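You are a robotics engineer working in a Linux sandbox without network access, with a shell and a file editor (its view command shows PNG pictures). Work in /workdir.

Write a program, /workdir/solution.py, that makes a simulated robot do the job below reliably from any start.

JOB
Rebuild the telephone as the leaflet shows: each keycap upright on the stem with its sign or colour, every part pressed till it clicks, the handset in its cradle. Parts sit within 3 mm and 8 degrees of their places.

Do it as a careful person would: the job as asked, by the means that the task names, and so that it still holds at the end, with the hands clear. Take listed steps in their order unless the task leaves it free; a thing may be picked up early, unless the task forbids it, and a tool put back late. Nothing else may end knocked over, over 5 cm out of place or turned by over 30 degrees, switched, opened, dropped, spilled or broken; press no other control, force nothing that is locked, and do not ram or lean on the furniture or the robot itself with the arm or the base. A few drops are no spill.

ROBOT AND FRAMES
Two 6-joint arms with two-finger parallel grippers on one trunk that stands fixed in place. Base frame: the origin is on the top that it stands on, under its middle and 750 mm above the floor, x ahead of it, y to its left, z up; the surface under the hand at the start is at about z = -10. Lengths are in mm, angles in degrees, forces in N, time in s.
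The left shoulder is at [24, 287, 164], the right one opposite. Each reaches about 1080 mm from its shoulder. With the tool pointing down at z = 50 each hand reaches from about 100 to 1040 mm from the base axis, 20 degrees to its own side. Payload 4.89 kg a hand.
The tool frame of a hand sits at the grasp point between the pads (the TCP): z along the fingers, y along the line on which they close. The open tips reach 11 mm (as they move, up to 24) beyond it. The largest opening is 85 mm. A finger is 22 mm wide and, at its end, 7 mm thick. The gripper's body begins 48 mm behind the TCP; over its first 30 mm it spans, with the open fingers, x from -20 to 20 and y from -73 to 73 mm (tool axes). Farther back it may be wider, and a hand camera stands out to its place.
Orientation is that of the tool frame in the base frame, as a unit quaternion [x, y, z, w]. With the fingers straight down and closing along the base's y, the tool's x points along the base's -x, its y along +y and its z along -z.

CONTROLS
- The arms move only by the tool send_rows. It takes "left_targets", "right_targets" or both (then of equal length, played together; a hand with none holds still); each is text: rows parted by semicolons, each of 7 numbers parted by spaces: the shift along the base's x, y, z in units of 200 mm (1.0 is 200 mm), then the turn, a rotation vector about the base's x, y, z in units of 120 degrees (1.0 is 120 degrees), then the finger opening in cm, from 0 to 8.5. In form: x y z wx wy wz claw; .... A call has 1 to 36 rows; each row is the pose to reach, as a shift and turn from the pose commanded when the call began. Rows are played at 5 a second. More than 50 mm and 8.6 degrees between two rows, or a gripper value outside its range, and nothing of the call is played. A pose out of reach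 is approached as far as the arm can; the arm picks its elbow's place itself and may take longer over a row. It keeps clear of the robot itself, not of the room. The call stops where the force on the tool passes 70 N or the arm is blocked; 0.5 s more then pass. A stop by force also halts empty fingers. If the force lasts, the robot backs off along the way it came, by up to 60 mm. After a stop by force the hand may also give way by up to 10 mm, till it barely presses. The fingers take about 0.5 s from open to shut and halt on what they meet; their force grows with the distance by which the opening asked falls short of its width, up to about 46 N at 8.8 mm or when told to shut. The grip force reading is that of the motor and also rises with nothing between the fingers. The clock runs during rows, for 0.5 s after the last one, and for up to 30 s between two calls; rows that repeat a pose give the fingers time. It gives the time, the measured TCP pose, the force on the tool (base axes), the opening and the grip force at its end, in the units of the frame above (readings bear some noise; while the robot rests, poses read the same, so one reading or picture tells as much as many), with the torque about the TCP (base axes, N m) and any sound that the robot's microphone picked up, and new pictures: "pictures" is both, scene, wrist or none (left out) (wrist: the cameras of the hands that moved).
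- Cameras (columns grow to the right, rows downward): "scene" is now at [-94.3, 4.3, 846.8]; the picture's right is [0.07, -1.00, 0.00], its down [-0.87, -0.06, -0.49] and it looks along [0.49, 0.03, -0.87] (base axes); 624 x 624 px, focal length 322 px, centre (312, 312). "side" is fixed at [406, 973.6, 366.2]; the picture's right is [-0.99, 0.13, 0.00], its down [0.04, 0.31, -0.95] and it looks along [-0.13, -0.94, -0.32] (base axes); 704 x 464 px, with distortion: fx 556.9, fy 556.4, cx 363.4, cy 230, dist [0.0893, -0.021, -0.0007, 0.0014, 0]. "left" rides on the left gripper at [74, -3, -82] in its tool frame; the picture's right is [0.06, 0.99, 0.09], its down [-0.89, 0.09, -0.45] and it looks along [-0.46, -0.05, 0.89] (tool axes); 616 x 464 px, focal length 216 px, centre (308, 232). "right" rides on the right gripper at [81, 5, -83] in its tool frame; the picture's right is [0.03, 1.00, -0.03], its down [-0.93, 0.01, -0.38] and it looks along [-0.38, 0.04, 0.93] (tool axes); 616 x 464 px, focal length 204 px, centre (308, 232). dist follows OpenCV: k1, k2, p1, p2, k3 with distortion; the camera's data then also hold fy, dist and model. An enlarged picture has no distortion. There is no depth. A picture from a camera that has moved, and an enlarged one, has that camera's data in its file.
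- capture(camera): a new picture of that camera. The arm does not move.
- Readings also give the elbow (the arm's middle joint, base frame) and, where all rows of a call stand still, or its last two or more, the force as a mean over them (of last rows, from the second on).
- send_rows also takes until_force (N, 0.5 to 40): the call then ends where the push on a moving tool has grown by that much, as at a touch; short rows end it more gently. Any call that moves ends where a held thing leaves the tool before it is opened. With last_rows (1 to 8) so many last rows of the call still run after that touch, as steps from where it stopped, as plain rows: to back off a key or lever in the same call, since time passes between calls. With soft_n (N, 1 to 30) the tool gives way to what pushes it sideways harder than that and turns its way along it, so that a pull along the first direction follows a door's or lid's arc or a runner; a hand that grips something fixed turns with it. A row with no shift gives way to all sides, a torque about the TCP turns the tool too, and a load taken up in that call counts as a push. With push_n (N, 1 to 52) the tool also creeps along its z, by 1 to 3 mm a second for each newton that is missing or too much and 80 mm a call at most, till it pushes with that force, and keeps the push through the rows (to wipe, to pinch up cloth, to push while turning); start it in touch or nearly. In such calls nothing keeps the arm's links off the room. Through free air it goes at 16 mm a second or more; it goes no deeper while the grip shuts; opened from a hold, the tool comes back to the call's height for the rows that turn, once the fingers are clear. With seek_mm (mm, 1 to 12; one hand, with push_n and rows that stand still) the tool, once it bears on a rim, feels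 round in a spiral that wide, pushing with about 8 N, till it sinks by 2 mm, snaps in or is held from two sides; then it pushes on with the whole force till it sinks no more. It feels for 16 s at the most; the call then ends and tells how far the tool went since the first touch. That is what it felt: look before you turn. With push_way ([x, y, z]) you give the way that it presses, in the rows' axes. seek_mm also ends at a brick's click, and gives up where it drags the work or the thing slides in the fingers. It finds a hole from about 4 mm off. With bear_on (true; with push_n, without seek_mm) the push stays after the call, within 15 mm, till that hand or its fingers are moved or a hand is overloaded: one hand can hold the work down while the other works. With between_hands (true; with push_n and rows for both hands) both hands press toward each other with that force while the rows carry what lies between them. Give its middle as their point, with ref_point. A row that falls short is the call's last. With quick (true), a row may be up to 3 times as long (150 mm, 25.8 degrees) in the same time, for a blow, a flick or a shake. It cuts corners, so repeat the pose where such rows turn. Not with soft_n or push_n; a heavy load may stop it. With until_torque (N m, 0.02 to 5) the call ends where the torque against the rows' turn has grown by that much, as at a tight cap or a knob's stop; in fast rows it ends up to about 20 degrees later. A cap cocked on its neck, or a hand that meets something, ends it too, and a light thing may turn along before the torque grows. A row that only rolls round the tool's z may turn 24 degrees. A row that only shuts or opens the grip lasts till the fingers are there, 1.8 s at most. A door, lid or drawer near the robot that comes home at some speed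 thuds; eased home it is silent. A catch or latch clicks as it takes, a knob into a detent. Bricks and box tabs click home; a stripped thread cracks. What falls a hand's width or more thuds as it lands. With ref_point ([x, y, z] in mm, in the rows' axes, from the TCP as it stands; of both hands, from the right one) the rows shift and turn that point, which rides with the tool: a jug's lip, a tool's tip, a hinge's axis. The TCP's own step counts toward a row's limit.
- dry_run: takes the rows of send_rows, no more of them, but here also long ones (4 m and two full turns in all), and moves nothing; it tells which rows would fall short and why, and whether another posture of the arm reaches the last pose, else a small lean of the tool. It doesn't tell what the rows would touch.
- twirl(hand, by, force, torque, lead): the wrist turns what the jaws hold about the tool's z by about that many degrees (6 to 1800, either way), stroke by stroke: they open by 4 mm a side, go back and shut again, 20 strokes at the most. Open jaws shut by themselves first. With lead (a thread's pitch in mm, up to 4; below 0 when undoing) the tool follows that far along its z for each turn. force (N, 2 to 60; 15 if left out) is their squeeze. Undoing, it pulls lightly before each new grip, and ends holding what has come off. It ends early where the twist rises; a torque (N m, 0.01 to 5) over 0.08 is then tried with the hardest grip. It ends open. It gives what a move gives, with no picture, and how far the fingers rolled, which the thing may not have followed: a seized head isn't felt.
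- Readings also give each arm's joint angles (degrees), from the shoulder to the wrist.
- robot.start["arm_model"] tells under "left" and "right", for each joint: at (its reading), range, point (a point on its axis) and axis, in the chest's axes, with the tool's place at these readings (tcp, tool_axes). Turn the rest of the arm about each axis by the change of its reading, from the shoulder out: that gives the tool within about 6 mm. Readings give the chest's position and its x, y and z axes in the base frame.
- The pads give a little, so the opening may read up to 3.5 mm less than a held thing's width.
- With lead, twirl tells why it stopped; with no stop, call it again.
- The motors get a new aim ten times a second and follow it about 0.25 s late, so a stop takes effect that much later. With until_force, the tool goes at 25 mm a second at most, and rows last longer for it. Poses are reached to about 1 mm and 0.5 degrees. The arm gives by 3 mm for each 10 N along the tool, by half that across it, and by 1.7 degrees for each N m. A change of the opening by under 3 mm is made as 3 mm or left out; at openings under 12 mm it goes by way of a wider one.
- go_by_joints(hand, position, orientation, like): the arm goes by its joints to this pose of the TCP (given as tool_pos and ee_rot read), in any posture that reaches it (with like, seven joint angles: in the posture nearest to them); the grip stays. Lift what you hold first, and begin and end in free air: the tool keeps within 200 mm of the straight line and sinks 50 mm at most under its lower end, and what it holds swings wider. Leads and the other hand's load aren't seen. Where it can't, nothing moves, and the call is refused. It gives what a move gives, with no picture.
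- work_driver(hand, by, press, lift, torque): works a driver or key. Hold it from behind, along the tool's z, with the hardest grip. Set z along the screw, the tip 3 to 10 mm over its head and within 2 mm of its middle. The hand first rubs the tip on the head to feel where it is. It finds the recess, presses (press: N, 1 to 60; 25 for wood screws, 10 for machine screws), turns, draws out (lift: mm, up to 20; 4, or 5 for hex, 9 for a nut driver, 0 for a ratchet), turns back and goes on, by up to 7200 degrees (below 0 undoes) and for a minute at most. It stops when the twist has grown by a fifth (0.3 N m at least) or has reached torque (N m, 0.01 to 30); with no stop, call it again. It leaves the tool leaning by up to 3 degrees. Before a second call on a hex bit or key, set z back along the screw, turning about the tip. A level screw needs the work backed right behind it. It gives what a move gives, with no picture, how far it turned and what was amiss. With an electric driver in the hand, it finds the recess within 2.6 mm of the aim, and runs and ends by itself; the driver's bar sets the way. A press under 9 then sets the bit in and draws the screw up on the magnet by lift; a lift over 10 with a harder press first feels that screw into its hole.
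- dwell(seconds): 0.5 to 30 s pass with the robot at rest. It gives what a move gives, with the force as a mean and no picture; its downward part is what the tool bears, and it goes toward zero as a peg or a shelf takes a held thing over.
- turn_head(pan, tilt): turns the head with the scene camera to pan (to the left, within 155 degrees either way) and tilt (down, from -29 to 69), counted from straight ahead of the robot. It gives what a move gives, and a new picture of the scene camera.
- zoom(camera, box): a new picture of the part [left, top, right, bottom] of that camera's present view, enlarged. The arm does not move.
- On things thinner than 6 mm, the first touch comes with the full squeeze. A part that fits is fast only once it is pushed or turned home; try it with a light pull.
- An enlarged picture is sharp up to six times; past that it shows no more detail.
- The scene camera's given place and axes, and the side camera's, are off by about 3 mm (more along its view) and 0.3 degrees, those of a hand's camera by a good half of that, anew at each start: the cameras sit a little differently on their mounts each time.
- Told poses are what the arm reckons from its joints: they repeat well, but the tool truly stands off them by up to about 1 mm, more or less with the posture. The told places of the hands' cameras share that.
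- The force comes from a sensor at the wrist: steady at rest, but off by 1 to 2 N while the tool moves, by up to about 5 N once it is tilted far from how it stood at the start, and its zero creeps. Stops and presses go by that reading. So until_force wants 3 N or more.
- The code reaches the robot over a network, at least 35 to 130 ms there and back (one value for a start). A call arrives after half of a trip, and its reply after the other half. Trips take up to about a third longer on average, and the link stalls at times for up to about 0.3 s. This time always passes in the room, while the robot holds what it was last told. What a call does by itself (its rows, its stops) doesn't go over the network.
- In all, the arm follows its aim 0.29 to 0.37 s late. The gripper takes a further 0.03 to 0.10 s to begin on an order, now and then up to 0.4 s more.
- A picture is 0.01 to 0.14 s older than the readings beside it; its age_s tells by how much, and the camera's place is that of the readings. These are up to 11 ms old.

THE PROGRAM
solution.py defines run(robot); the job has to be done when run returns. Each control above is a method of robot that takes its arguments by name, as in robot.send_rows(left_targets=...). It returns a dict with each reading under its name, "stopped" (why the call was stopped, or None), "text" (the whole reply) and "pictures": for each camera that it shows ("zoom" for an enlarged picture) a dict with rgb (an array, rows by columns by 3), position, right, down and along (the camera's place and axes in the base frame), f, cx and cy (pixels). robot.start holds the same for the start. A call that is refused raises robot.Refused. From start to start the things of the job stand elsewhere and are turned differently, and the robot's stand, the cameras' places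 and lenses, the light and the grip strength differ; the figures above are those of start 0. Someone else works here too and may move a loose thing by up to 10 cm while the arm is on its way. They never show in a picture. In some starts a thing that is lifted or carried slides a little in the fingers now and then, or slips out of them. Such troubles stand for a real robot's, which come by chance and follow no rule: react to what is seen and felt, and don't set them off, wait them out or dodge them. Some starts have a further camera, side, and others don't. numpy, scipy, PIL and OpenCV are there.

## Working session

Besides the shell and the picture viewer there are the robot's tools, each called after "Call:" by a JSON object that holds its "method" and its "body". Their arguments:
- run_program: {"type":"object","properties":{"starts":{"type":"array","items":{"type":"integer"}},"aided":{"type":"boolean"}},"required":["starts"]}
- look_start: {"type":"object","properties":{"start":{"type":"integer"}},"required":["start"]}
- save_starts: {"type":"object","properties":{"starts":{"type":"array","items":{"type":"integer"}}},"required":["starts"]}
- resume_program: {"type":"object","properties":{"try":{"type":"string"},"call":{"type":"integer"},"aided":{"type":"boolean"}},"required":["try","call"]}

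Start 0 reads:
t: 0.0
left_tool_pos: [540.6, 150.0, 243.4]
left_ee_rot: [0.0, 1.0, 0.0, 0.0]
left_wrist_force: [0.0, 0.0, 0.0]
left_wrist_torque: [0.0, 0.0, 0.0]
left_gripper_width: 85.2
left_finger_force: 0.1
left_joint angles: [15.3, 7.5, 0.0, 97.2, 104.8, 90.0, 15.3]
left_elbow: [112.0, 399.0, 585.0]
right_tool_pos: [520.8, -297.8, 303.9]
right_ee_rot: [-0.001, 1.0, 0.0, -0.001]
right_wrist_force: [0.0, 0.0, 0.0]
right_wrist_torque: [0.0, 0.0, 0.0]
right_gripper_width: 85.2
right_finger_force: 0.0
right_joint angles: [-1.5, -4.3, 0.0, 100.4, 96.0, 90.0, -1.6]
right_elbow: [28.1, -411.9, 587.9]
chest position: [-0.2, -0.1, 164.1]
chest axes: [[1.0, 0.0002, 0.0], [-0.0002, 1.0, 0.0], [0.0, 0.0, 1.0]]
head pan, tilt: [3.7, 60.7]
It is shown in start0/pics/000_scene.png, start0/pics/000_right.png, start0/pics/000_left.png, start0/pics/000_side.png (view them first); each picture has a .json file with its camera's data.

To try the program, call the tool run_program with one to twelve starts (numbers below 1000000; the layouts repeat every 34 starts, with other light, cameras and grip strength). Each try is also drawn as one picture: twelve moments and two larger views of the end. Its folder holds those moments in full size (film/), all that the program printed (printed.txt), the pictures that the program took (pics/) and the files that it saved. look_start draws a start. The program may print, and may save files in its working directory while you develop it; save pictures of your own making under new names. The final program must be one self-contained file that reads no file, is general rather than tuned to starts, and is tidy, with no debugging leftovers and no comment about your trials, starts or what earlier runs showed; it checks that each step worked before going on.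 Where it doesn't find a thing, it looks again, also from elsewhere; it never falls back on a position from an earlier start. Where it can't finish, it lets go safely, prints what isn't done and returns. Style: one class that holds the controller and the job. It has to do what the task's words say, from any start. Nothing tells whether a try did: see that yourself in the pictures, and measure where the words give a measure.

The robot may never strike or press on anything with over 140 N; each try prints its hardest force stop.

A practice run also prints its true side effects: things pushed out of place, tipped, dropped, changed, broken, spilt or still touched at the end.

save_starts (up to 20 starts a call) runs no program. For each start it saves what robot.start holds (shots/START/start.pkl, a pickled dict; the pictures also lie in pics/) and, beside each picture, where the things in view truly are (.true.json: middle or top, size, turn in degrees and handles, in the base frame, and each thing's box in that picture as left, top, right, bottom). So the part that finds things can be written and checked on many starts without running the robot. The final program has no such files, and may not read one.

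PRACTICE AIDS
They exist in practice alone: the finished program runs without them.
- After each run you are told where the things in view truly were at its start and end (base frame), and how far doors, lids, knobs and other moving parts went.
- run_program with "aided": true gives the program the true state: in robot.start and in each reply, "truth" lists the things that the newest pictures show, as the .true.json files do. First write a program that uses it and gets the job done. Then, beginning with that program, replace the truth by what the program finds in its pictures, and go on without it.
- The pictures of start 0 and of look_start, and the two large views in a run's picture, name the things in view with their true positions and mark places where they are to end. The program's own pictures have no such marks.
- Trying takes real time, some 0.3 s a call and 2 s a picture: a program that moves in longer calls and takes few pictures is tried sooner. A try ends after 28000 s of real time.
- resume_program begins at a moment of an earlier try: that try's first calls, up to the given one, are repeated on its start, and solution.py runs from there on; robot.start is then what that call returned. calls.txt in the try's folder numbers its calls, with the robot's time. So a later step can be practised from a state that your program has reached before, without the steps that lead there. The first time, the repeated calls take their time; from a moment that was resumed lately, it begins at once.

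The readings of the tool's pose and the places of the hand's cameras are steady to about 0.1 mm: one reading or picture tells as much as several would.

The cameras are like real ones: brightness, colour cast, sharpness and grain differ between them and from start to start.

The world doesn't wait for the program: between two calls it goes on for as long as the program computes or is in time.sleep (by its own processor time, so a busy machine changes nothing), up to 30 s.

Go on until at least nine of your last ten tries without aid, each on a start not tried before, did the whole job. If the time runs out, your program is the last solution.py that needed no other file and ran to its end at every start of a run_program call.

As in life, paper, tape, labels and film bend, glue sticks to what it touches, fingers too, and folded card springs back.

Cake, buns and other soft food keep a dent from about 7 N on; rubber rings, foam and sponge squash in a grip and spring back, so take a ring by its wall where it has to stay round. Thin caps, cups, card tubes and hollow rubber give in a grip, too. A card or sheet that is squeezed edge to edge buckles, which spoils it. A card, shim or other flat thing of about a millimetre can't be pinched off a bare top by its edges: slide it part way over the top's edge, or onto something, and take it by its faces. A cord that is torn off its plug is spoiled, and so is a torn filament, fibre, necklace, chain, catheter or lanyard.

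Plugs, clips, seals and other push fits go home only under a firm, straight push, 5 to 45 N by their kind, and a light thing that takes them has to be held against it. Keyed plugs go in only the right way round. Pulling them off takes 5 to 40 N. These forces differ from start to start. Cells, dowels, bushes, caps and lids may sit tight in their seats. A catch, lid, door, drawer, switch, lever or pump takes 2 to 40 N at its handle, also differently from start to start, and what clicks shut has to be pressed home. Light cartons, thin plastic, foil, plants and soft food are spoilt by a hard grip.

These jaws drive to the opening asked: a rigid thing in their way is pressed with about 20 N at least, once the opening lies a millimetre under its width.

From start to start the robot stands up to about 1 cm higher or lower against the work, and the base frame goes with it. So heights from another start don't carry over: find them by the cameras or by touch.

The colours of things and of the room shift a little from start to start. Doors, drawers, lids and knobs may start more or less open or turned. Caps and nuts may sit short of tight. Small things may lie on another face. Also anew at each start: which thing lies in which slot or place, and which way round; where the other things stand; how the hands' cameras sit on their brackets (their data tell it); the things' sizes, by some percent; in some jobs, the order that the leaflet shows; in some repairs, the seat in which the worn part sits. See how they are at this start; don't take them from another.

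```bash
cd /workdir && ls -laR . | head -50 && for f in start0/pics/*.json; do echo $f; cat $f; echo; done; nproc; free -g; python -V; pip list 2>/dev/null
```

```text
.:
total 16
drwxr-xr-x  4 agent agent 4096 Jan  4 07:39 .
drwxr-xr-x 22 root  root  4096 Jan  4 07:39 ..
drwxr-xr-x  2 agent agent 4096 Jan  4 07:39 pics
drwxr-xr-x  3 agent agent 4096 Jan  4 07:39 start0

./pics:
total 8
drwxr-xr-x 2 agent agent 4096 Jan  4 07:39 .
drwxr-xr-x 4 agent agent 4096 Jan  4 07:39 ..

./start0:
total 12
drwxr-xr-x 3 agent agent 4096 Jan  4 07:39 .
drwxr-xr-x 4 agent agent 4096 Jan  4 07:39 ..
drwxr-xr-x 2 agent agent 4096 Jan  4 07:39 pics

./start0/pics:
total 1652
drwxr-xr-x 2 agent agent   4096 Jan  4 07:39 .
drwxr-xr-x 3 agent agent   4096 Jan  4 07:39 ..
-rw-r--r-- 1 agent agent    195 Jan  1  1970 000_left.json
-rw-r--r-- 1 agent agent 393861 Jan  1  1970 000_left.png
-rw-r--r-- 1 agent agent    194 Jan  1  1970 000_right.json
-rw-r--r-- 1 agent agent 429698 Jan  1  1970 000_right.png
-rw-r--r-- 1 agent agent    192 Jan  1  1970 000_scene.json
-rw-r--r-- 1 agent agent 468478 Jan  1  1970 000_scene.png
-rw-r--r-- 1 agent agent    271 Jan  1  1970 000_side.json
-rw-r--r-- 1 agent agent 366611 Jan  1  1970 000_side.png
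start0/pics/000_left.json
{"position": [466.5, 148.1, 324.7], "right": [-0.0543, 0.9947, -0.088], "down": [0.889, 0.0883, 0.4495], "along": [0.4548, -0.0538, -0.8889], "f": 216.3, "cx": 308.0, "cy": 232.0, "age_s": 0.024}
start0/pics/000_right.json
{"position": [440.0, -291.9, 386.6], "right": [-0.0264, 0.9992, 0.03], "down": [0.9263, 0.0132, 0.3764], "along": [0.3758, 0.0377, -0.9259], "f": 204.1, "cx": 308.0, "cy": 232.0, "age_s": 0.051}
start0/pics/000_scene.json
{"position": [-94.3, 4.3, 846.8], "right": [0.0655, -0.9979, 0.0], "down": [-0.8701, -0.0571, -0.4896], "along": [0.4885, 0.0321, -0.872], "f": 322.0, "cx": 312.0, "cy": 312.0, "age_s": 0.024}
start0/pics/000_side.json
{"position": [406.0, 973.6, 366.2], "right": [-0.9911, 0.1329, 0.0], "down": [0.042, 0.3132, -0.9487], "along": [-0.1261, -0.9403, -0.316], "f": 556.9, "cx": 363.4, "cy": 230.0, "fy": 556.4, "dist": [0.0893, -0.021, -0.0007, 0.0014, 0], "model": "radial", "age_s": 0.059}
2
               total        used        free      shared  buff/cache   available
Mem:               3           0           3           0           0           3
Swap:              0           0           0
Python 3.13.15
```

View /workdir/start0/pics/000_scene.png

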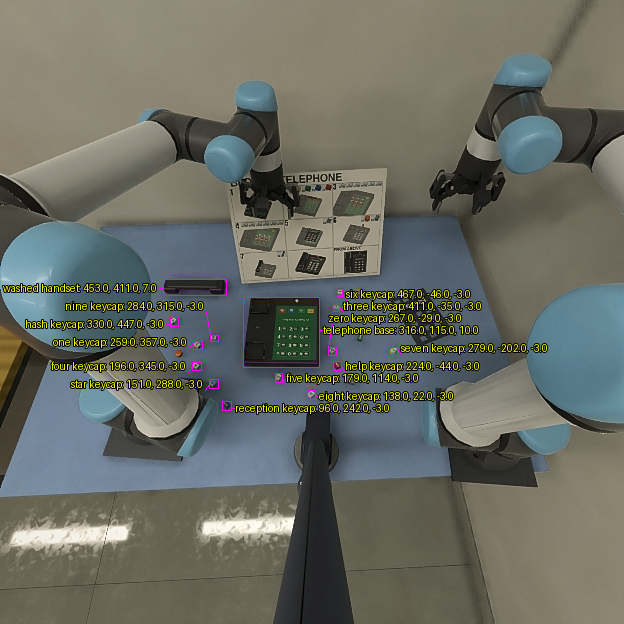

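View /workdir/start0/pics/000_right.png

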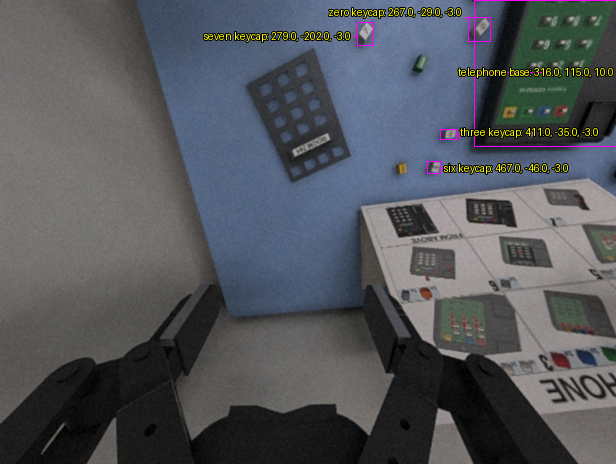

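View /workdir/start0/pics/000_left.png

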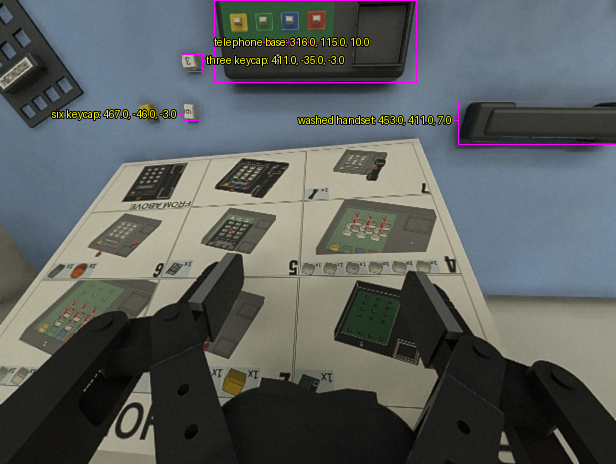

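View /workdir/start0/pics/000_side.png

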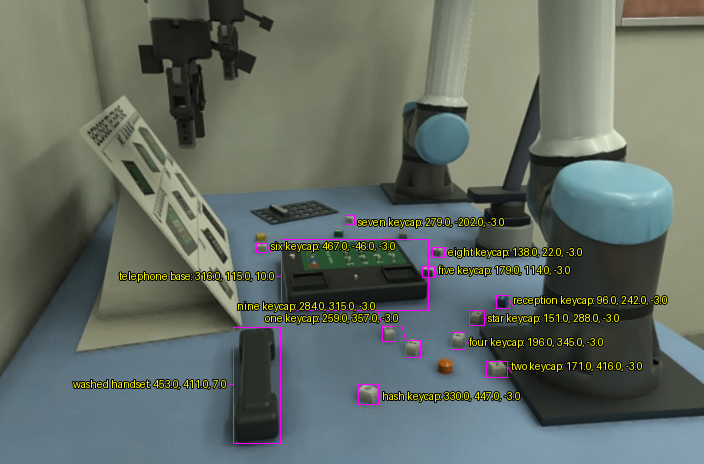

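Call:
{"method": "save_starts", "body": {"starts": [0,1,2,3,4,5,6,7,8,9,10,11,12,13,14,15,16,17,18,19]}}

```text
shots/0: start.pkl, pics/000_scene.true.json, pics/000_right.true.json, pics/000_left.true.json, pics/000_side.true.json
shots/1: start.pkl, pics/000_scene.true.json, pics/000_right.true.json, pics/000_left.true.json, pics/000_side.true.json
shots/2: start.pkl, pics/000_scene.true.json, pics/000_right.true.json, pics/000_left.true.json, pics/000_side.true.json
shots/3: start.pkl, pics/000_scene.true.json, pics/000_right.true.json, pics/000_left.true.json, pics/000_side.true.json
shots/4: start.pkl, pics/000_scene.true.json, pics/000_right.true.json, pics/000_left.true.json, pics/000_side.true.json
shots/5: start.pkl, pics/000_scene.true.json, pics/000_right.true.json, pics/000_left.true.json, pics/000_side.true.json
shots/6: start.pkl, pics/000_scene.true.json, pics/000_right.true.json, pics/000_left.true.json, pics/000_side.true.json
shots/7: start.pkl, pics/000_scene.true.json, pics/000_right.true.json, pics/000_left.true.json, pics/000_side.true.json
shots/8: start.pkl, pics/000_scene.true.json, pics/000_right.true.json, pics/000_left.true.json, pics/000_side.true.json
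shots/9: start.pkl, pics/000_scene.true.json, pics/000_right.true.json, pics/000_left.true.json, pics/000_side.true.json
shots/10: start.pkl, pics/000_scene.true.json, pics/000_right.true.json, pics/000_left.true.json, pics/000_side.true.json
shots/11: start.pkl, pics/000_scene.true.json, pics/000_right.true.json, pics/000_left.true.json, pics/000_side.true.json
shots/12: start.pkl, pics/000_scene.true.json, pics/000_right.true.json, pics/000_left.true.json, pics/000_side.true.json
shots/13: start.pkl, pics/000_scene.true.json, pics/000_right.true.json, pics/000_left.true.json, pics/000_side.true.json
shots/14: start.pkl, pics/000_scene.true.json, pics/000_right.true.json, pics/000_left.true.json, pics/000_side.true.json
shots/15: start.pkl, pics/000_scene.true.json, pics/000_right.true.json, pics/000_left.true.json, pics/000_side.true.json
shots/16: start.pkl, pics/000_scene.true.json, pics/000_right.true.json, pics/000_left.true.json, pics/000_side.true.json
shots/17: start.pkl, pics/000_scene.true.json, pics/000_right.true.json, pics/000_left.true.json, pics/000_side.true.json
shots/18: start.pkl, pics/000_scene.true.json, pics/000_right.true.json, pics/000_left.true.json, pics/000_side.true.json
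shots/19: start.pkl, pics/000_scene.true.json, pics/000_right.true.json, pics/000_left.true.json, pics/000_side.true.json
```

```bash
cd /workdir && ls -la shots/0 shots/0/pics; cat shots/0/pics/000_scene.true.json; echo; cat shots/0/pics/000_right.true.json; echo; python -c "
import pickle
d=pickle.load(open('shots/0/start.pkl','rb'))
for k,v in d.items():
    if k=='pictures':
        for c,p in v.items(): print(c,{a:(b if a!='rgb' else b.shape) for a,b in p.items()})
    else: print(k,':',v)
"; python -c "
import numpy, scipy, cv2, PIL
print(numpy.__version__, scipy.__version__, cv2.__version__, PIL.__version__)
import pkgutil
print([m.name for m in pkgutil.iter_modules() if 'site-packages' in str(m.module_finder)])
"; fc-list | head; which gcc g++
```

```text
shots/0:
total 3792
drwxr-xr-x  3 agent agent    4096 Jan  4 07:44 .
drwxr-xr-x 22 agent agent    4096 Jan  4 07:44 ..
drwxr-xr-x  2 agent agent    4096 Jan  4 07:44 pics
-rw-r--r--  1 agent agent 3868264 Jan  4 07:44 start.pkl

shots/0/pics:
total 1692
drwxr-xr-x 2 agent agent   4096 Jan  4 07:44 .
drwxr-xr-x 3 agent agent   4096 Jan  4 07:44 ..
-rw-r--r-- 1 agent agent    195 Jan  1  1970 000_left.json
-rw-r--r-- 1 agent agent 404801 Jan  1  1970 000_left.png
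-rw-r--r-- 1 agent agent   2360 Jan  1  1970 000_left.true.json
-rw-r--r-- 1 agent agent    194 Jan  1  1970 000_right.json
-rw-r--r-- 1 agent agent 450128 Jan  1  1970 000_right.png
-rw-r--r-- 1 agent agent   2388 Jan  1  1970 000_right.true.json
-rw-r--r-- 1 agent agent    192 Jan  1  1970 000_scene.json
-rw-r--r-- 1 agent agent 468430 Jan  1  1970 000_scene.png
-rw-r--r-- 1 agent agent   2684 Jan  1  1970 000_scene.true.json
-rw-r--r-- 1 agent agent    271 Jan  1  1970 000_side.json
-rw-r--r-- 1 agent agent 362371 Jan  1  1970 000_side.png
-rw-r--r-- 1 agent agent   2626 Jan  1  1970 000_side.true.json
{"time_s": 0.0, "things": [{"name": "telephone base", "centre": [316.0, 115.0, 10.0], "size": [210.0, 215.0, 40.0], "yaw": -87.0, "tilt": 0, "foot_top_z": [-10.0, 30.0], "box": [243, 297, 319, 367]}, {"name": "washed handset", "centre": [453.0, 411.0, 7.0], "size": [44.0, 188.0, 34.0], "yaw": -177.0, "tilt": 0, "foot_top_z": [-10.0, 24.0], "box": [163, 279, 226, 295]}, {"name": "one keycap", "centre": [259.0, 357.0, -3.0], "size": [18.0, 14.0, 13.0], "yaw": 57.0, "tilt": 0, "foot_top_z": [-10.0, 3.0], "box": [193, 341, 202, 349]}, {"name": "two keycap", "centre": [171.0, 416.0, -3.0], "size": [18.0, 14.0, 13.0], "yaw": -175.0, "tilt": 0, "foot_top_z": [-10.0, 3.0]}, {"name": "three keycap", "centre": [411.0, -35.0, -3.0], "size": [18.0, 14.0, 13.0], "yaw": -83.0, "tilt": 0, "foot_top_z": [-10.0, 3.0], "box": [333, 305, 339, 311]}, {"name": "four keycap", "centre": [196.0, 345.0, -3.0], "size": [18.0, 14.0, 13.0], "yaw": 63.0, "tilt": 0, "foot_top_z": [-10.0, 3.0], "box": [192, 362, 201, 370]}, {"name": "five keycap", "centre": [179.0, 114.0, -3.0], "size": [18.0, 14.0, 13.0], "yaw": -23.0, "tilt": 0, "foot_top_z": [-10.0, 3.0], "box": [275, 373, 282, 382]}, {"name": "six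 keycap", "centre": [467.0, -46.0, -3.0], "size": [18.0, 14.0, 13.0], "yaw": -5.0, "tilt": 0, "foot_top_z": [-10.0, 3.0], "box": [337, 289, 342, 296]}, {"name": "seven keycap", "centre": [279.0, -202.0, -3.0], "size": [18.0, 14.0, 13.0], "yaw": 145.0, "tilt": 0, "foot_top_z": [-10.0, 3.0], "box": [389, 347, 397, 355]}, {"name": "eight keycap", "centre": [138.0, 22.0, -3.0], "size": [18.0, 14.0, 13.0], "yaw": -39.0, "tilt": 0, "foot_top_z": [-10.0, 3.0], "box": [307, 390, 315, 399]}, {"name": "nine keycap", "centre": [284.0, 315.0, -3.0], "size": [18.0, 14.0, 13.0], "yaw": -89.0, "tilt": 0, "foot_top_z": [-10.0, 3.0], "box": [210, 335, 218, 341]}, {"name": "star keycap", "centre": [151.0, 288.0, -3.0], "size": [18.0, 14.0, 13.0], "yaw": 52.0, "tilt": 0, "foot_top_z": [-10.0, 3.0], "box": [209, 379, 218, 388]}, {"name": "zero keycap", "centre": [267.0, -29.0, -3.0], "size": [18.0, 14.0, 13.0], "yaw": -37.0, "tilt": 0, "foot_top_z": [-10.0, 3.0], "box": [328, 347, 336, 355]}, {"name": "hash keycap", "centre": [330.0, 447.0, -3.0], "size": [18.0, 14.0, 13.0], "yaw": 140.0, "tilt": 0, "foot_top_z": [-10.0, 3.0], "box": [170, 317, 178, 326]}, {"name": "help keycap", "centre": [224.0, -44.0, -3.0], "size": [18.0, 14.0, 13.0], "yaw": -146.0, "tilt": 0, "foot_top_z": [-10.0, 3.0], "box": [333, 361, 341, 370]}, {"name": "reception keycap", "centre": [96.0, 242.0, -3.0], "size": [18.0, 14.0, 13.0], "yaw": -123.0, "tilt": 0, "foot_top_z": [-10.0, 3.0], "box": [222, 401, 231, 410]}]}
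{"time_s": 0.0, "things": [{"name": "telephone base", "centre": [316.0, 115.0, 10.0], "size": [210.0, 215.0, 40.0], "yaw": -87.0, "tilt": 0, "foot_top_z": [-10.0, 30.0], "box": [474, 0, 616, 146]}, {"name": "washed handset", "centre": [453.0, 411.0, 7.0], "size": [44.0, 188.0, 34.0], "yaw": -177.0, "tilt": 0, "foot_top_z": [-10.0, 24.0]}, {"name": "one keycap", "centre": [259.0, 357.0, -3.0], "size": [18.0, 14.0, 13.0], "yaw": 57.0, "tilt": 0, "foot_top_z": [-10.0, 3.0]}, {"name": "two keycap", "centre": [171.0, 416.0, -3.0], "size": [18.0, 14.0, 13.0], "yaw": -175.0, "tilt": 0, "foot_top_z": [-10.0, 3.0]}, {"name": "three keycap", "centre": [411.0, -35.0, -3.0], "size": [18.0, 14.0, 13.0], "yaw": -83.0, "tilt": 0, "foot_top_z": [-10.0, 3.0], "box": [440, 129, 456, 139]}, {"name": "four keycap", "centre": [196.0, 345.0, -3.0], "size": [18.0, 14.0, 13.0], "yaw": 63.0, "tilt": 0, "foot_top_z": [-10.0, 3.0]}, {"name": "five keycap", "centre": [179.0, 114.0, -3.0], "size": [18.0, 14.0, 13.0], "yaw": -23.0, "tilt": 0, "foot_top_z": [-10.0, 3.0]}, {"name": "six keycap", "centre": [467.0, -46.0, -3.0], "size": [18.0, 14.0, 13.0], "yaw": -5.0, "tilt": 0, "foot_top_z": [-10.0, 3.0], "box": [427, 161, 440, 173]}, {"name": "seven keycap", "centre": [279.0, -202.0, -3.0], "size": [18.0, 14.0, 13.0], "yaw": 145.0, "tilt": 0, "foot_top_z": [-10.0, 3.0], "box": [357, 22, 373, 45]}, {"name": "eight keycap", "centre": [138.0, 22.0, -3.0], "size": [18.0, 14.0, 13.0], "yaw": -39.0, "tilt": 0, "foot_top_z": [-10.0, 3.0]}, {"name": "nine keycap", "centre": [284.0, 315.0, -3.0], "size": [18.0, 14.0, 13.0], "yaw": -89.0, "tilt": 0, "foot_top_z": [-10.0, 3.0]}, {"name": "star keycap", "centre": [151.0, 288.0, -3.0], "size": [18.0, 14.0, 13.0], "yaw": 52.0, "tilt": 0, "foot_top_z": [-10.0, 3.0]},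 {"name": "zero keycap", "centre": [267.0, -29.0, -3.0], "size": [18.0, 14.0, 13.0], "yaw": -37.0, "tilt": 0, "foot_top_z": [-10.0, 3.0], "box": [468, 17, 490, 41]}, {"name": "hash keycap", "centre": [330.0, 447.0, -3.0], "size": [18.0, 14.0, 13.0], "yaw": 140.0, "tilt": 0, "foot_top_z": [-10.0, 3.0]}, {"name": "help keycap", "centre": [224.0, -44.0, -3.0], "size": [18.0, 14.0, 13.0], "yaw": -146.0, "tilt": 0, "foot_top_z": [-10.0, 3.0]}, {"name": "reception keycap", "centre": [96.0, 242.0, -3.0], "size": [18.0, 14.0, 13.0], "yaw": -123.0, "tilt": 0, "foot_top_z": [-10.0, 3.0]}]}
stopped : None
text : t: 0.0
left_tool_pos: [540.6, 150.0, 243.4]
left_ee_rot: [0.0, 1.0, 0.0, 0.0]
left_wrist_force: [0.0, 0.0, 0.0]
left_wrist_torque: [0.0, 0.0, 0.0]
left_gripper_width: 85.2
left_finger_force: 0.1
left_joint angles: [15.3, 7.5, 0.0, 97.2, 104.8, 90.0, 15.3]
left_elbow: [112.0, 399.0, 585.0]
right_tool_pos: [520.8, -297.8, 303.9]
right_ee_rot: [-0.001, 1.0, 0.0, -0.001]
right_wrist_force: [0.0, 0.0, 0.0]
right_wrist_torque: [0.0, 0.0, 0.0]
right_gripper_width: 85.2
right_finger_force: 0.0
right_joint angles: [-1.5, -4.3, 0.0, 100.4, 96.0, 90.0, -1.6]
right_elbow: [28.1, -411.9, 587.9]
chest position: [-0.2, -0.1, 164.1]
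chest axes: [[1.0, 0.0002, 0.0], [-0.0002, 1.0, 0.0], [0.0, 0.0, 1.0]]
head pan, tilt: [3.7, 60.7]
t : 0.0
left_tool_pos : [540.6, 150.0, 243.4]
left_ee_rot : [0.0, 1.0, 0.0, 0.0]
left_wrist_force : [0.0, 0.0, 0.0]
left_wrist_torque : [0.0, 0.0, 0.0]
left_gripper_width : 85.2
left_finger_force : 0.1
left_joint angles : [15.3, 7.5, 0.0, 97.2, 104.8, 90.0, 15.3]
left_elbow : [112.0, 399.0, 585.0]
right_tool_pos : [520.8, -297.8, 303.9]
right_ee_rot : [-0.001, 1.0, 0.0, -0.001]
right_wrist_force : [0.0, 0.0, 0.0]
right_wrist_torque : [0.0, 0.0, 0.0]
right_gripper_width : 85.2
right_finger_force : 0.0
right_joint angles : [-1.5, -4.3, 0.0, 100.4, 96.0, 90.0, -1.6]
right_elbow : [28.1, -411.9, 587.9]
chest position : [-0.2, -0.1, 164.1]
chest axes : [[1.0, 0.0002, 0.0], [-0.0002, 1.0, 0.0], [0.0, 0.0, 1.0]]
head pan, tilt : [3.7, 60.7]
scene {'position': array([-94.3,   4.3, 846.8]), 'right': array([ 0.0655, -0.9979,  0.    ]), 'down': array([-0.8701, -0.0571, -0.4896]), 'along': array([ 0.4885,  0.0321, -0.872 ]), 'f': 322.0, 'cx': 312.0, 'cy': 312.0, 'age_s': 0.024, 'rgb': (624, 624, 3)}
right {'position': array([ 440. , -291.9,  386.6]), 'right': array([-0.0264,  0.9992,  0.03  ]), 'down': array([0.9263, 0.0132, 0.3764]), 'along': array([ 0.3758,  0.0377, -0.9259]), 'f': 204.1, 'cx': 308.0, 'cy': 232.0, 'age_s': 0.051, 'rgb': (464, 616, 3)}
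left {'position': array([466.5, 148.1, 324.7]), 'right': array([-0.0543,  0.9947, -0.088 ]), 'down': array([0.889 , 0.0883, 0.4495]), 'along': array([ 0.4548, -0.0538, -0.8889]), 'f': 216.3, 'cx': 308.0, 'cy': 232.0, 'age_s': 0.024, 'rgb': (464, 616, 3)}
side {'position': array([406. , 973.6, 366.2]), 'right': array([-0.9911,  0.1329,  0.    ]), 'down': array([ 0.042 ,  0.3132, -0.9487]), 'along': array([-0.1261, -0.9403, -0.316 ]), 'f': 556.9, 'cx': 363.4, 'cy': 230.0, 'fy': 556.4, 'dist': array([ 0.0893, -0.021 , -0.0007,  0.0014,  0.    ]), 'model': 'radial', 'age_s': 0.059, 'rgb': (464, 704, 3)}
arm_model : {'left': {'at': [15.26, 7.55, 0.0, 97.24, 104.78, 89.99, 15.26], 'range': [[-170.0, 170.0], [-95.0, 112.0], [0.0, 0.0], [2.0, 164.0], [-66.0, 273.0], [-170.0, 170.0], [-175.0, 175.0]], 'point': [[60.0, 420.0, 0.0], [23.7, 286.9, 0.0], [23.7, 286.9, 0.0], [112.0, 398.6, 421.4], [477.7, 298.8, 321.3], [444.2, 176.3, 321.3], [540.7, 150.0, 221.3]], 'axis': [[0.0, 0.0, -1.0], [0.2632, 0.9648, 0.0], [0.0, 0.0, 0.0], [0.2632, 0.9648, 0.0], [-0.2632, -0.9648, 0.0], [0.9648, -0.2632, -0.0001], [0.0002, 0.0001, 1.0]], 'slides': [False, False, False, False, False, False, False], 'tcp': [540.7, 150.0, 79.2], 'tool_axes': [[-1.0, 0.0, 0.0002], [0.0, 1.0, -0.0001], [-0.0002, -0.0001, -1.0]]}, 'right': {'at': [-1.5, -4.34, 0.0, 100.44, 96.04, 90.01, -1.6], 'range': [[-170.0, 170.0], [-95.0, 112.0], [0.0, 0.0], [2.0, 164.0], [-66.0, 273.0], [-170.0, 170.0], [-175.0, 175.0]], 'point': [[60.0, -420.0, 0.0], [63.6, -282.0, 0.0], [63.6, -282.0, 0.0], [28.1, -412.2, 423.8], [417.7, -422.4, 382.1], [421.0, -295.4, 382.1], [520.9, -298.1, 282.0]], 'axis': [[0.0, 0.0, 1.0], [0.0263, 0.9997, 0.0], [0.0, 0.0, 0.0], [0.0263, 0.9997, 0.0], [-0.0263, -0.9997, 0.0], [-0.9997, 0.0263, 0.0011],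 [-0.0011, -0.0001, -1.0]], 'slides': [False, False, False, False, False, False, False], 'tcp': [520.7, -298.1, 140.0], 'tool_axes': [[-1.0, -0.0016, 0.0011], [-0.0016, 1.0, -0.0001], [-0.0011, -0.0001, -1.0]]}}
2.3.5 1.16.1 4.12.0 12.3.0
['OpenGL', 'PIL', 'absl', 'etils', 'fsspec', 'glfw', 'importlib_resources', 'mujoco', 'numpy', 'scipy', 'typing_extensions', 'zipp']bash: fc-list: command not found
which: no gcc in (/usr/local/sbin:/usr/local/bin:/usr/sbin:/usr/bin:/sbin:/bin)
which: no g++ in (/usr/local/sbin:/usr/local/bin:/usr/sbin:/usr/bin:/sbin:/bin)
```

```bash
cd /workdir && mkdir -p tmp && python -c "
import pickle, numpy as np, cv2
ims=[]
for s in range(12):
    d=pickle.load(open(f'shots/{s}/start.pkl','rb'))
    im=d['pictures']['scene']['rgb'][130:500,60:560].copy()
    cv2.putText(im,str(s),(5,20),0,0.7,(255,0,0),2)
    ims.append(im)
    print(s,d['left_tool_pos'],d['right_tool_pos'],d['head pan, tilt'],d['pictures']['scene']['position'],d['pictures']['scene']['f'],d['pictures']['left']['f'],d['pictures']['right']['f'],d['chest position'], [ (c,p['rgb'].shape) for c,p in d['pictures'].items()])
M=np.vstack([np.hstack(ims[i:i+3]) for i in range(0,12,3)])
cv2.imwrite('tmp/m.png',M[...,::-1])
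"
```

```text
0 [540.6, 150.0, 243.4] [520.8, -297.8, 303.9] [3.7, 60.7] [-94.3   4.3 846.8] 322.0 216.3 204.1 [-0.2, -0.1, 164.1] [('scene', (624, 624, 3)), ('right', (464, 616, 3)), ('left', (464, 616, 3)), ('side', (464, 704, 3))]
1 [555.8, 74.4, 307.3] [560.1, -538.3, 339.9] [-5.9, 61.4] [-95.4  -6.7 845.9] 265.2 215.6 175.1 [-0.3, 0.1, 164.1] [('scene', (624, 624, 3)), ('right', (464, 616, 3)), ('left', (464, 616, 3)), ('side', (464, 704, 3))]
2 [628.9, 404.5, 278.8] [555.9, -75.1, 293.6] [17.1, 64.0] [-100.8   18.2  843.1] 293.1 202.4 216.3 [-0.0, -0.0, 164.1] [('scene', (624, 624, 3)), ('right', (464, 616, 3)), ('left', (464, 616, 3)), ('side', (464, 704, 3))]
3 [542.1, 145.1, 350.7] [653.4, -282.1, 271.9] [-0.6, 64.6] [-9.880e+01 -6.000e-01  8.424e+02] 243.9 180.0 219.8 [-0.2, -0.1, 164.0] [('scene', (624, 624, 3)), ('right', (464, 616, 3)), ('left', (464, 616, 3)), ('side', (464, 704, 3))]
4 [551.4, 258.2, 250.8] [673.7, -340.7, 261.8] [-5.2, 68.1] [-103.4   -5.1  838.9] 258.5 201.7 208.8 [-0.0, 0.1, 164.0] [('scene', (624, 624, 3)), ('right', (464, 616, 3)), ('left', (464, 616, 3)), ('side', (464, 704, 3))]
5 [497.6, 345.1, 242.3] [553.5, -92.5, 271.5] [3.5, 66.0] [-100.6    3.6  841. ] 250.7 180.6 214.1 [0.1, 0.0, 164.1] [('scene', (624, 624, 3)), ('right', (464, 616, 3)), ('left', (464, 616, 3)), ('side', (464, 704, 3))]
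6 [560.9, 3.4, 333.8] [397.2, -530.7, 252.6] [-4.7, 66.4] [-101.3   -4.8  840.5] 265.1 177.4 193.4 [-0.0, -0.1, 164.1] [('scene', (624, 624, 3)), ('right', (464, 616, 3)), ('left', (464, 616, 3)), ('side', (464, 704, 3))]
7 [538.8, 378.5, 267.7] [532.9, -175.2, 341.8] [-5.2, 68.8] [-104.3   -5.   838.2] 284.1 209.5 191.1 [0.1, -0.0, 164.0] [('scene', (624, 624, 3)), ('right', (464, 616, 3)), ('left', (464, 616, 3)), ('side', (464, 704, 3))]
8 [474.6, -5.3, 288.5] [400.1, -449.7, 273.9] [-2.5, 65.9] [-100.4   -2.6  841.1] 272.6 177.3 179.1 [-0.1, 0.1, 163.8] [('scene', (624, 624, 3)), ('right', (464, 616, 3)), ('left', (464, 616, 3)), ('side', (464, 704, 3))]
9 [528.8, 187.5, 343.7] [534.6, -300.3, 305.3] [-7.1, 64.1] [-98.7  -7.7 843. ] 251.1 188.8 221.1 [-0.0, -0.1, 163.8] [('scene', (624, 624, 3)), ('right', (464, 616, 3)), ('left', (464, 616, 3)), ('side', (464, 704, 3))]
10 [472.3, -52.3, 287.5] [423.3, -636.2, 309.2] [-10.8, 67.8] [-103.9  -10.7  839.1] 251.4 174.3 187.5 [0.0, 0.0, 164.0] [('scene', (624, 624, 3)), ('right', (464, 616, 3)), ('left', (464, 616, 3)), ('side', (464, 704, 3))]
11 [555.1, 81.7, 293.7] [603.9, -406.6, 294.3] [-7.1, 64.6] [-99.3  -7.5 842.4] 250.6 180.1 186.5 [0.0, -0.1, 164.1] [('scene', (624, 624, 3)), ('right', (464, 616, 3)), ('left', (464, 616, 3)), ('side', (464, 704, 3))]
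```

View /workdir/tmp/m.png

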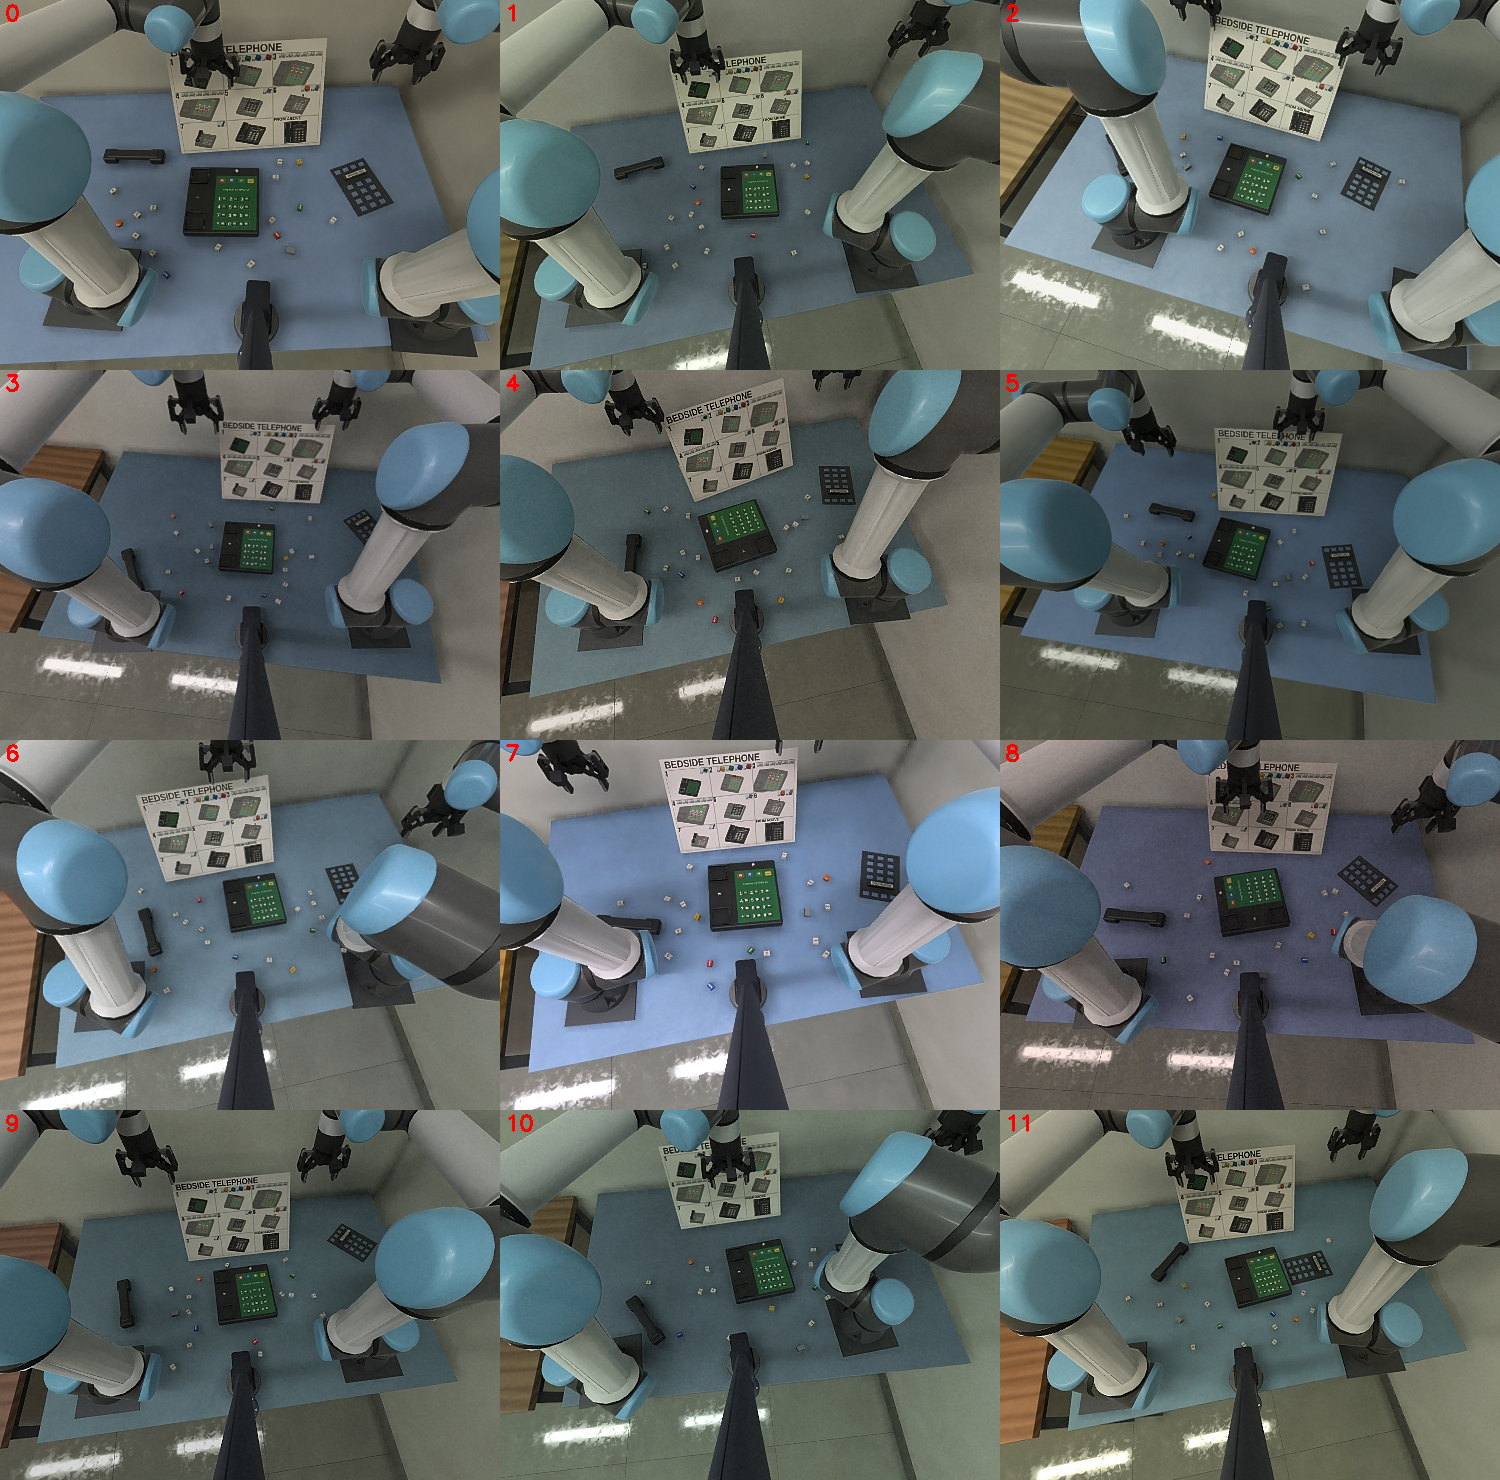

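```bash
cd /workdir && cat > solution.py <<'EOF'
import numpy as np, time
def run(robot):
    print(robot.start.get('truth'))
    print([m for m in dir(robot) if not m.startswith('_')])
    for box in ([215,135,365,250],[220,135,295,210],[285,135,360,210],[230,175,305,250],[290,175,365,250],[262,245,347,330],[410,235,470,295],[345,235,405,295],[345,280,405,340],[215,280,285,350],[160,285,225,340]):
        t=time.time()
        r=robot.zoom(camera='scene',box=box)
        p=r['pictures']['zoom']
        print(r['text'], {k:(v if k!='rgb' else v.shape) for k,v in p.items()}, time.time()-t, r.keys())
EOF
```

```text
(no output)
```

Call:
{"method": "run_program", "body": {"starts": [7], "aided": true}}

```text
start 7: the program ran to its end; ended at 1 s after 11 calls; force stops 0; side effects: none; picture: runs/002_start7/film.png
truly, at the start (base frame, mm): telephone base middle [312.0, -13.0, 15.0], turned -90.0 degrees; washed handset middle [241.0, 355.0, 12.0], turned -10.0 degrees; one keycap middle [298.0, 185.0, 1.0], turned -152.0 degrees; two keycap middle [247.0, -277.0, 1.0], turned 174.0 degrees; three keycap middle [439.0, 161.0, 1.0], turned 53.0 degrees; four keycap middle [208.0, 200.0, 1.0], turned 107.0 degrees; five keycap middle [94.0, -244.0, 1.0], turned -41.0 degrees; six keycap middle [137.0, -221.0, 1.0], turned -8.0 degrees; seven keycap middle [323.0, 387.0, 1.0], turned 94.0 degrees; eight keycap middle [112.0, -66.0, 1.0], turned -89.0 degrees; nine keycap middle [339.0, -238.0, 1.0], turned 132.0 degrees; star keycap middle [323.0, 236.0, 1.0], turned 61.0 degrees; zero keycap middle [132.0, 230.0, 1.0], turned 51.0 degrees; hash keycap middle [455.0, -165.0, 1.0], turned 159.0 degrees; help keycap middle [97.0, 107.0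, 1.0], turned 167.0 degrees; reception keycap middle [29.0, 106.0, 1.0], turned -140.0 degrees
truly, at the end (base frame, mm): telephone base middle [312.0, -13.0, 15.0], turned -90.0 degrees; washed handset middle [241.0, 355.0, 12.0], turned -10.0 degrees; one keycap middle [298.0, 185.0, 1.0], turned -152.0 degrees; two keycap middle [247.0, -277.0, 1.0], turned 174.0 degrees; three keycap middle [439.0, 161.0, 1.0], turned 53.0 degrees; four keycap middle [208.0, 200.0, 1.0], turned 107.0 degrees; five keycap middle [94.0, -244.0, 1.0], turned -41.0 degrees; six keycap middle [137.0, -221.0, 1.0], turned -8.0 degrees; seven keycap middle [323.0, 387.0, 1.0], turned 94.0 degrees; eight keycap middle [112.0, -66.0, 1.0], turned -89.0 degrees; nine keycap middle [339.0, -238.0, 1.0], turned 132.0 degrees; star keycap middle [323.0, 236.0, 1.0], turned 61.0 degrees; zero keycap middle [132.0, 230.0, 1.0], turned 51.0 degrees; hash keycap middle [455.0, -165.0, 1.0], turned 159.0 degrees; help keycap middle [97.0, 107.0, 1.0], turned 167.0 degrees; reception keycap middle [29.0, 106.0, 1.0], turned -140.0 degrees
sition': array([-104.3,   -5. ,  838.2]), 'right': array([-0.0902, -0.9959,  0.    ]), 'down': array([-0.9282,  0.0841, -0.3624]), 'along': array([ 0.3609, -0.0327, -0.932 ]), 'f': 2085.5, 'cx': 367.1, 'cy': 491.9, 'age_s': 0.02, 'rgb': (624, 624, 3)} 0.3920755386352539 dict_keys(['stopped', 'text', '7.34 times; it has an f, cx and cy of its own', 'truth', 'pictures'])
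10.40 times; it has an f, cx and cy of its own {'position': array([-104.3,   -5. ,  838.2]), 'right': array([-0.0902, -0.9959,  0.    ]), 'down': array([-0.9282,  0.0841, -0.3624]), 'along': array([ 0.3609, -0.0327, -0.932 ]), 'f': 2954.4, 'cx': -1019.2, 'cy': 800.8, 'age_s': 0.051, 'rgb': (624, 624, 3)} 0.36266040802001953 dict_keys(['stopped', 'text', '10.40 times; it has an f, cx and cy of its own', 'truth', 'pictures'])
10.40 times; it has an f, cx and cy of its own {'position': array([-104.3,   -5. ,  838.2]), 'right': array([-0.0902, -0.9959,  0.    ]), 'down': array([-0.9282,  0.0841, -0.3624]), 'along': array([ 0.3609, -0.0327, -0.932 ]), 'f': 2954.4, 'cx': -343.2, 'cy': 800.8, 'age_s': 0.025, 'rgb': (624, 624, 3)} 0.35901904106140137 dict_keys(['stopped', 'text', '10.40 times; it has an f, cx and cy of its own', 'truth', 'pictures'])
10.40 times; it has an f, cx and cy of its own {'position': array([-104.3,   -5. ,  838.2]), 'right': array([-0.0902, -0.9959,  0.    ]), 'down': array([-0.9282,  0.0841, -0.3624]), 'along': array([ 0.3609, -0.0327, -0.932 ]), 'f': 2954.4, 'cx': -343.2, 'cy': 332.8, 'age_s': 0.022, 'rgb': (624, 624, 3)} 0.3544001579284668 dict_keys(['stopped', 'text', '10.40 times; it has an f, cx and cy of its own', 'truth', 'pictures'])
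8.91 times; it has an f, cx and cy of its own {'position': array([-104.3,   -5. ,  838.2]), 'right': array([-0.0902, -0.9959,  0.    ]), 'down': array([-0.9282,  0.0841, -0.3624]), 'along': array([ 0.3609, -0.0327, -0.932 ]), 'f': 2532.4, 'cx': 864.7, 'cy': 285.3, 'age_s': 0.029, 'rgb': (624, 624, 3)} 0.398090124130249 dict_keys(['stopped', 'text', '8.91 times; it has an f, cx and cy of its own', 'truth', 'pictures'])
9.60 times; it has an f, cx and cy of its own {'position': array([-104.3,   -5. ,  838.2]), 'right': array([-0.0902, -0.9959,  0.    ]), 'down': array([-0.9282,  0.0841, -0.3624]), 'along': array([ 0.3609, -0.0327, -0.932 ]), 'f': 2727.2, 'cx': 1459.2, 'cy': 307.2, 'age_s': 0.036, 'rgb': (624, 624, 3)} 0.38083982467651367 dict_keys(['stopped', 'text', '9.60 times; it has an f, cx and cy of its own', 'truth', 'pictures'])
```

```bash
cd /workdir && ls -R runs/002_start7 | head -70; cat runs/002_start7/calls.txt; cat > tmp/mont.py <<'EOF'
import sys, cv2, numpy as np
def mont(files,cols,out='tmp/m.png',scale=1.0,label=True):
    ims=[cv2.imread(f) if isinstance(f,str) else f for f in files]
    if scale!=1: ims=[cv2.resize(i,None,fx=scale,fy=scale,interpolation=cv2.INTER_AREA if scale<1 else cv2.INTER_CUBIC) for i in ims]
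    h=max(i.shape[0] for i in ims); w=max(i.shape[1] for i in ims)
    rows=(len(ims)+cols-1)//cols
    M=np.zeros((rows*h,cols*w,3),np.uint8)
    for k,i in enumerate(ims):
        if i.ndim==2: i=cv2.cvtColor(i,cv2.COLOR_GRAY2BGR)
        i=np.ascontiguousarray(i)
        if label and isinstance(files[k],str): cv2.putText(i,files[k].split('/')[-1][:-4],(3,12),0,0.45,(0,255,255),1)
        M[k//cols*h:k//cols*h+i.shape[0],k%cols*w:k%cols*w+i.shape[1]]=i
    cv2.imwrite(out,M)
if __name__=='__main__':
    mont(sys.argv[3:],int(sys.argv[1]),scale=float(sys.argv[2]))
EOF
python tmp/mont.py 2 1 $(ls runs/002_start7/pics/*zoom*.png | sed -n 2,5p)
```

```text
runs/002_start7:
calls.txt
film
film.png
pics
printed.txt
solution.py

runs/002_start7/film:
00_0s.png
01_0s.png
02_0s.png
03_0s.png
04_0s.png
05_0s.png
06_1s.png
07_1s.png
08_1s.png
09_1s.png
10_1s.png
11_1s.png

runs/002_start7/pics:
000_left.json
000_left.png
000_right.json
000_right.png
000_scene.json
000_scene.png
000_side.json
000_side.png
001_zoom.json
001_zoom.png
002_zoom.json
002_zoom.png
003_zoom.json
003_zoom.png
004_zoom.json
004_zoom.png
005_zoom.json
005_zoom.png
006_zoom.json
006_zoom.png
007_zoom.json
007_zoom.png
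008_zoom.json
008_zoom.png
009_zoom.json
009_zoom.png
010_zoom.json
010_zoom.png
011_zoom.json
011_zoom.png
1 0.1 s zoom
2 0.2 s zoom
3 0.3 s zoom
4 0.5 s zoom
5 0.6 s zoom
6 0.7 s zoom
7 0.9 s zoom
8 1.0 s zoom
9 1.1 s zoom
10 1.3 s zoom
11 1.4 s zoom
```

View /workdir/tmp/m.png

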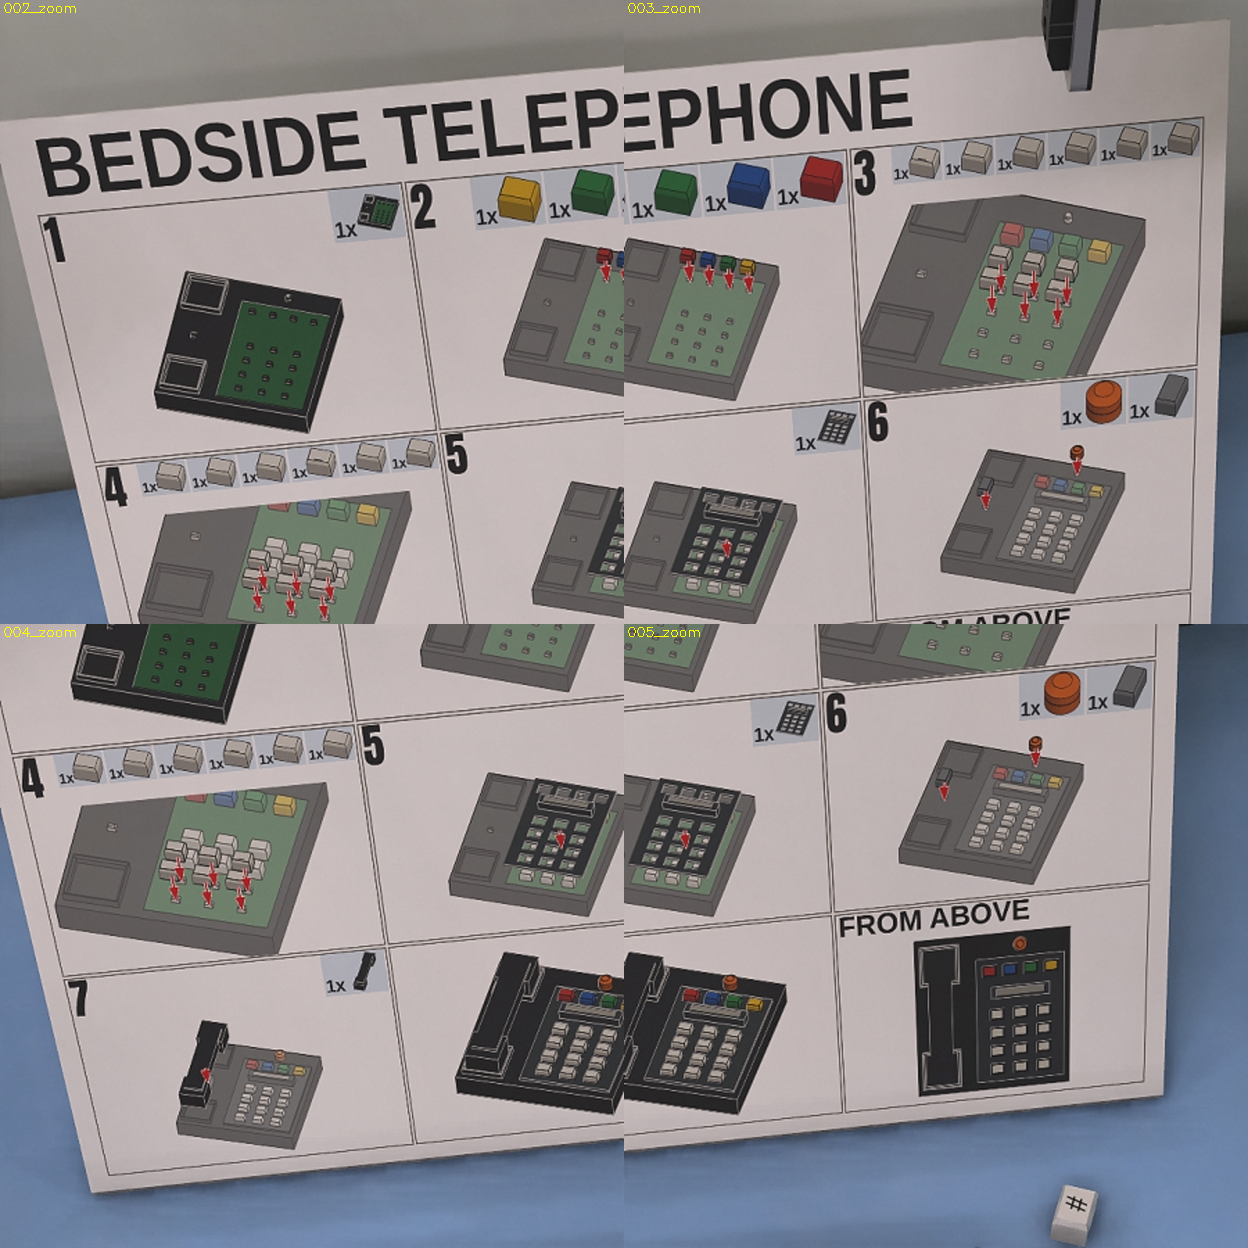

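```bash
cd /workdir && python tmp/mont.py 3 1 $(ls runs/002_start7/pics/*zoom*.png | sed -n 6,11p)
```

```text
(no output)
```

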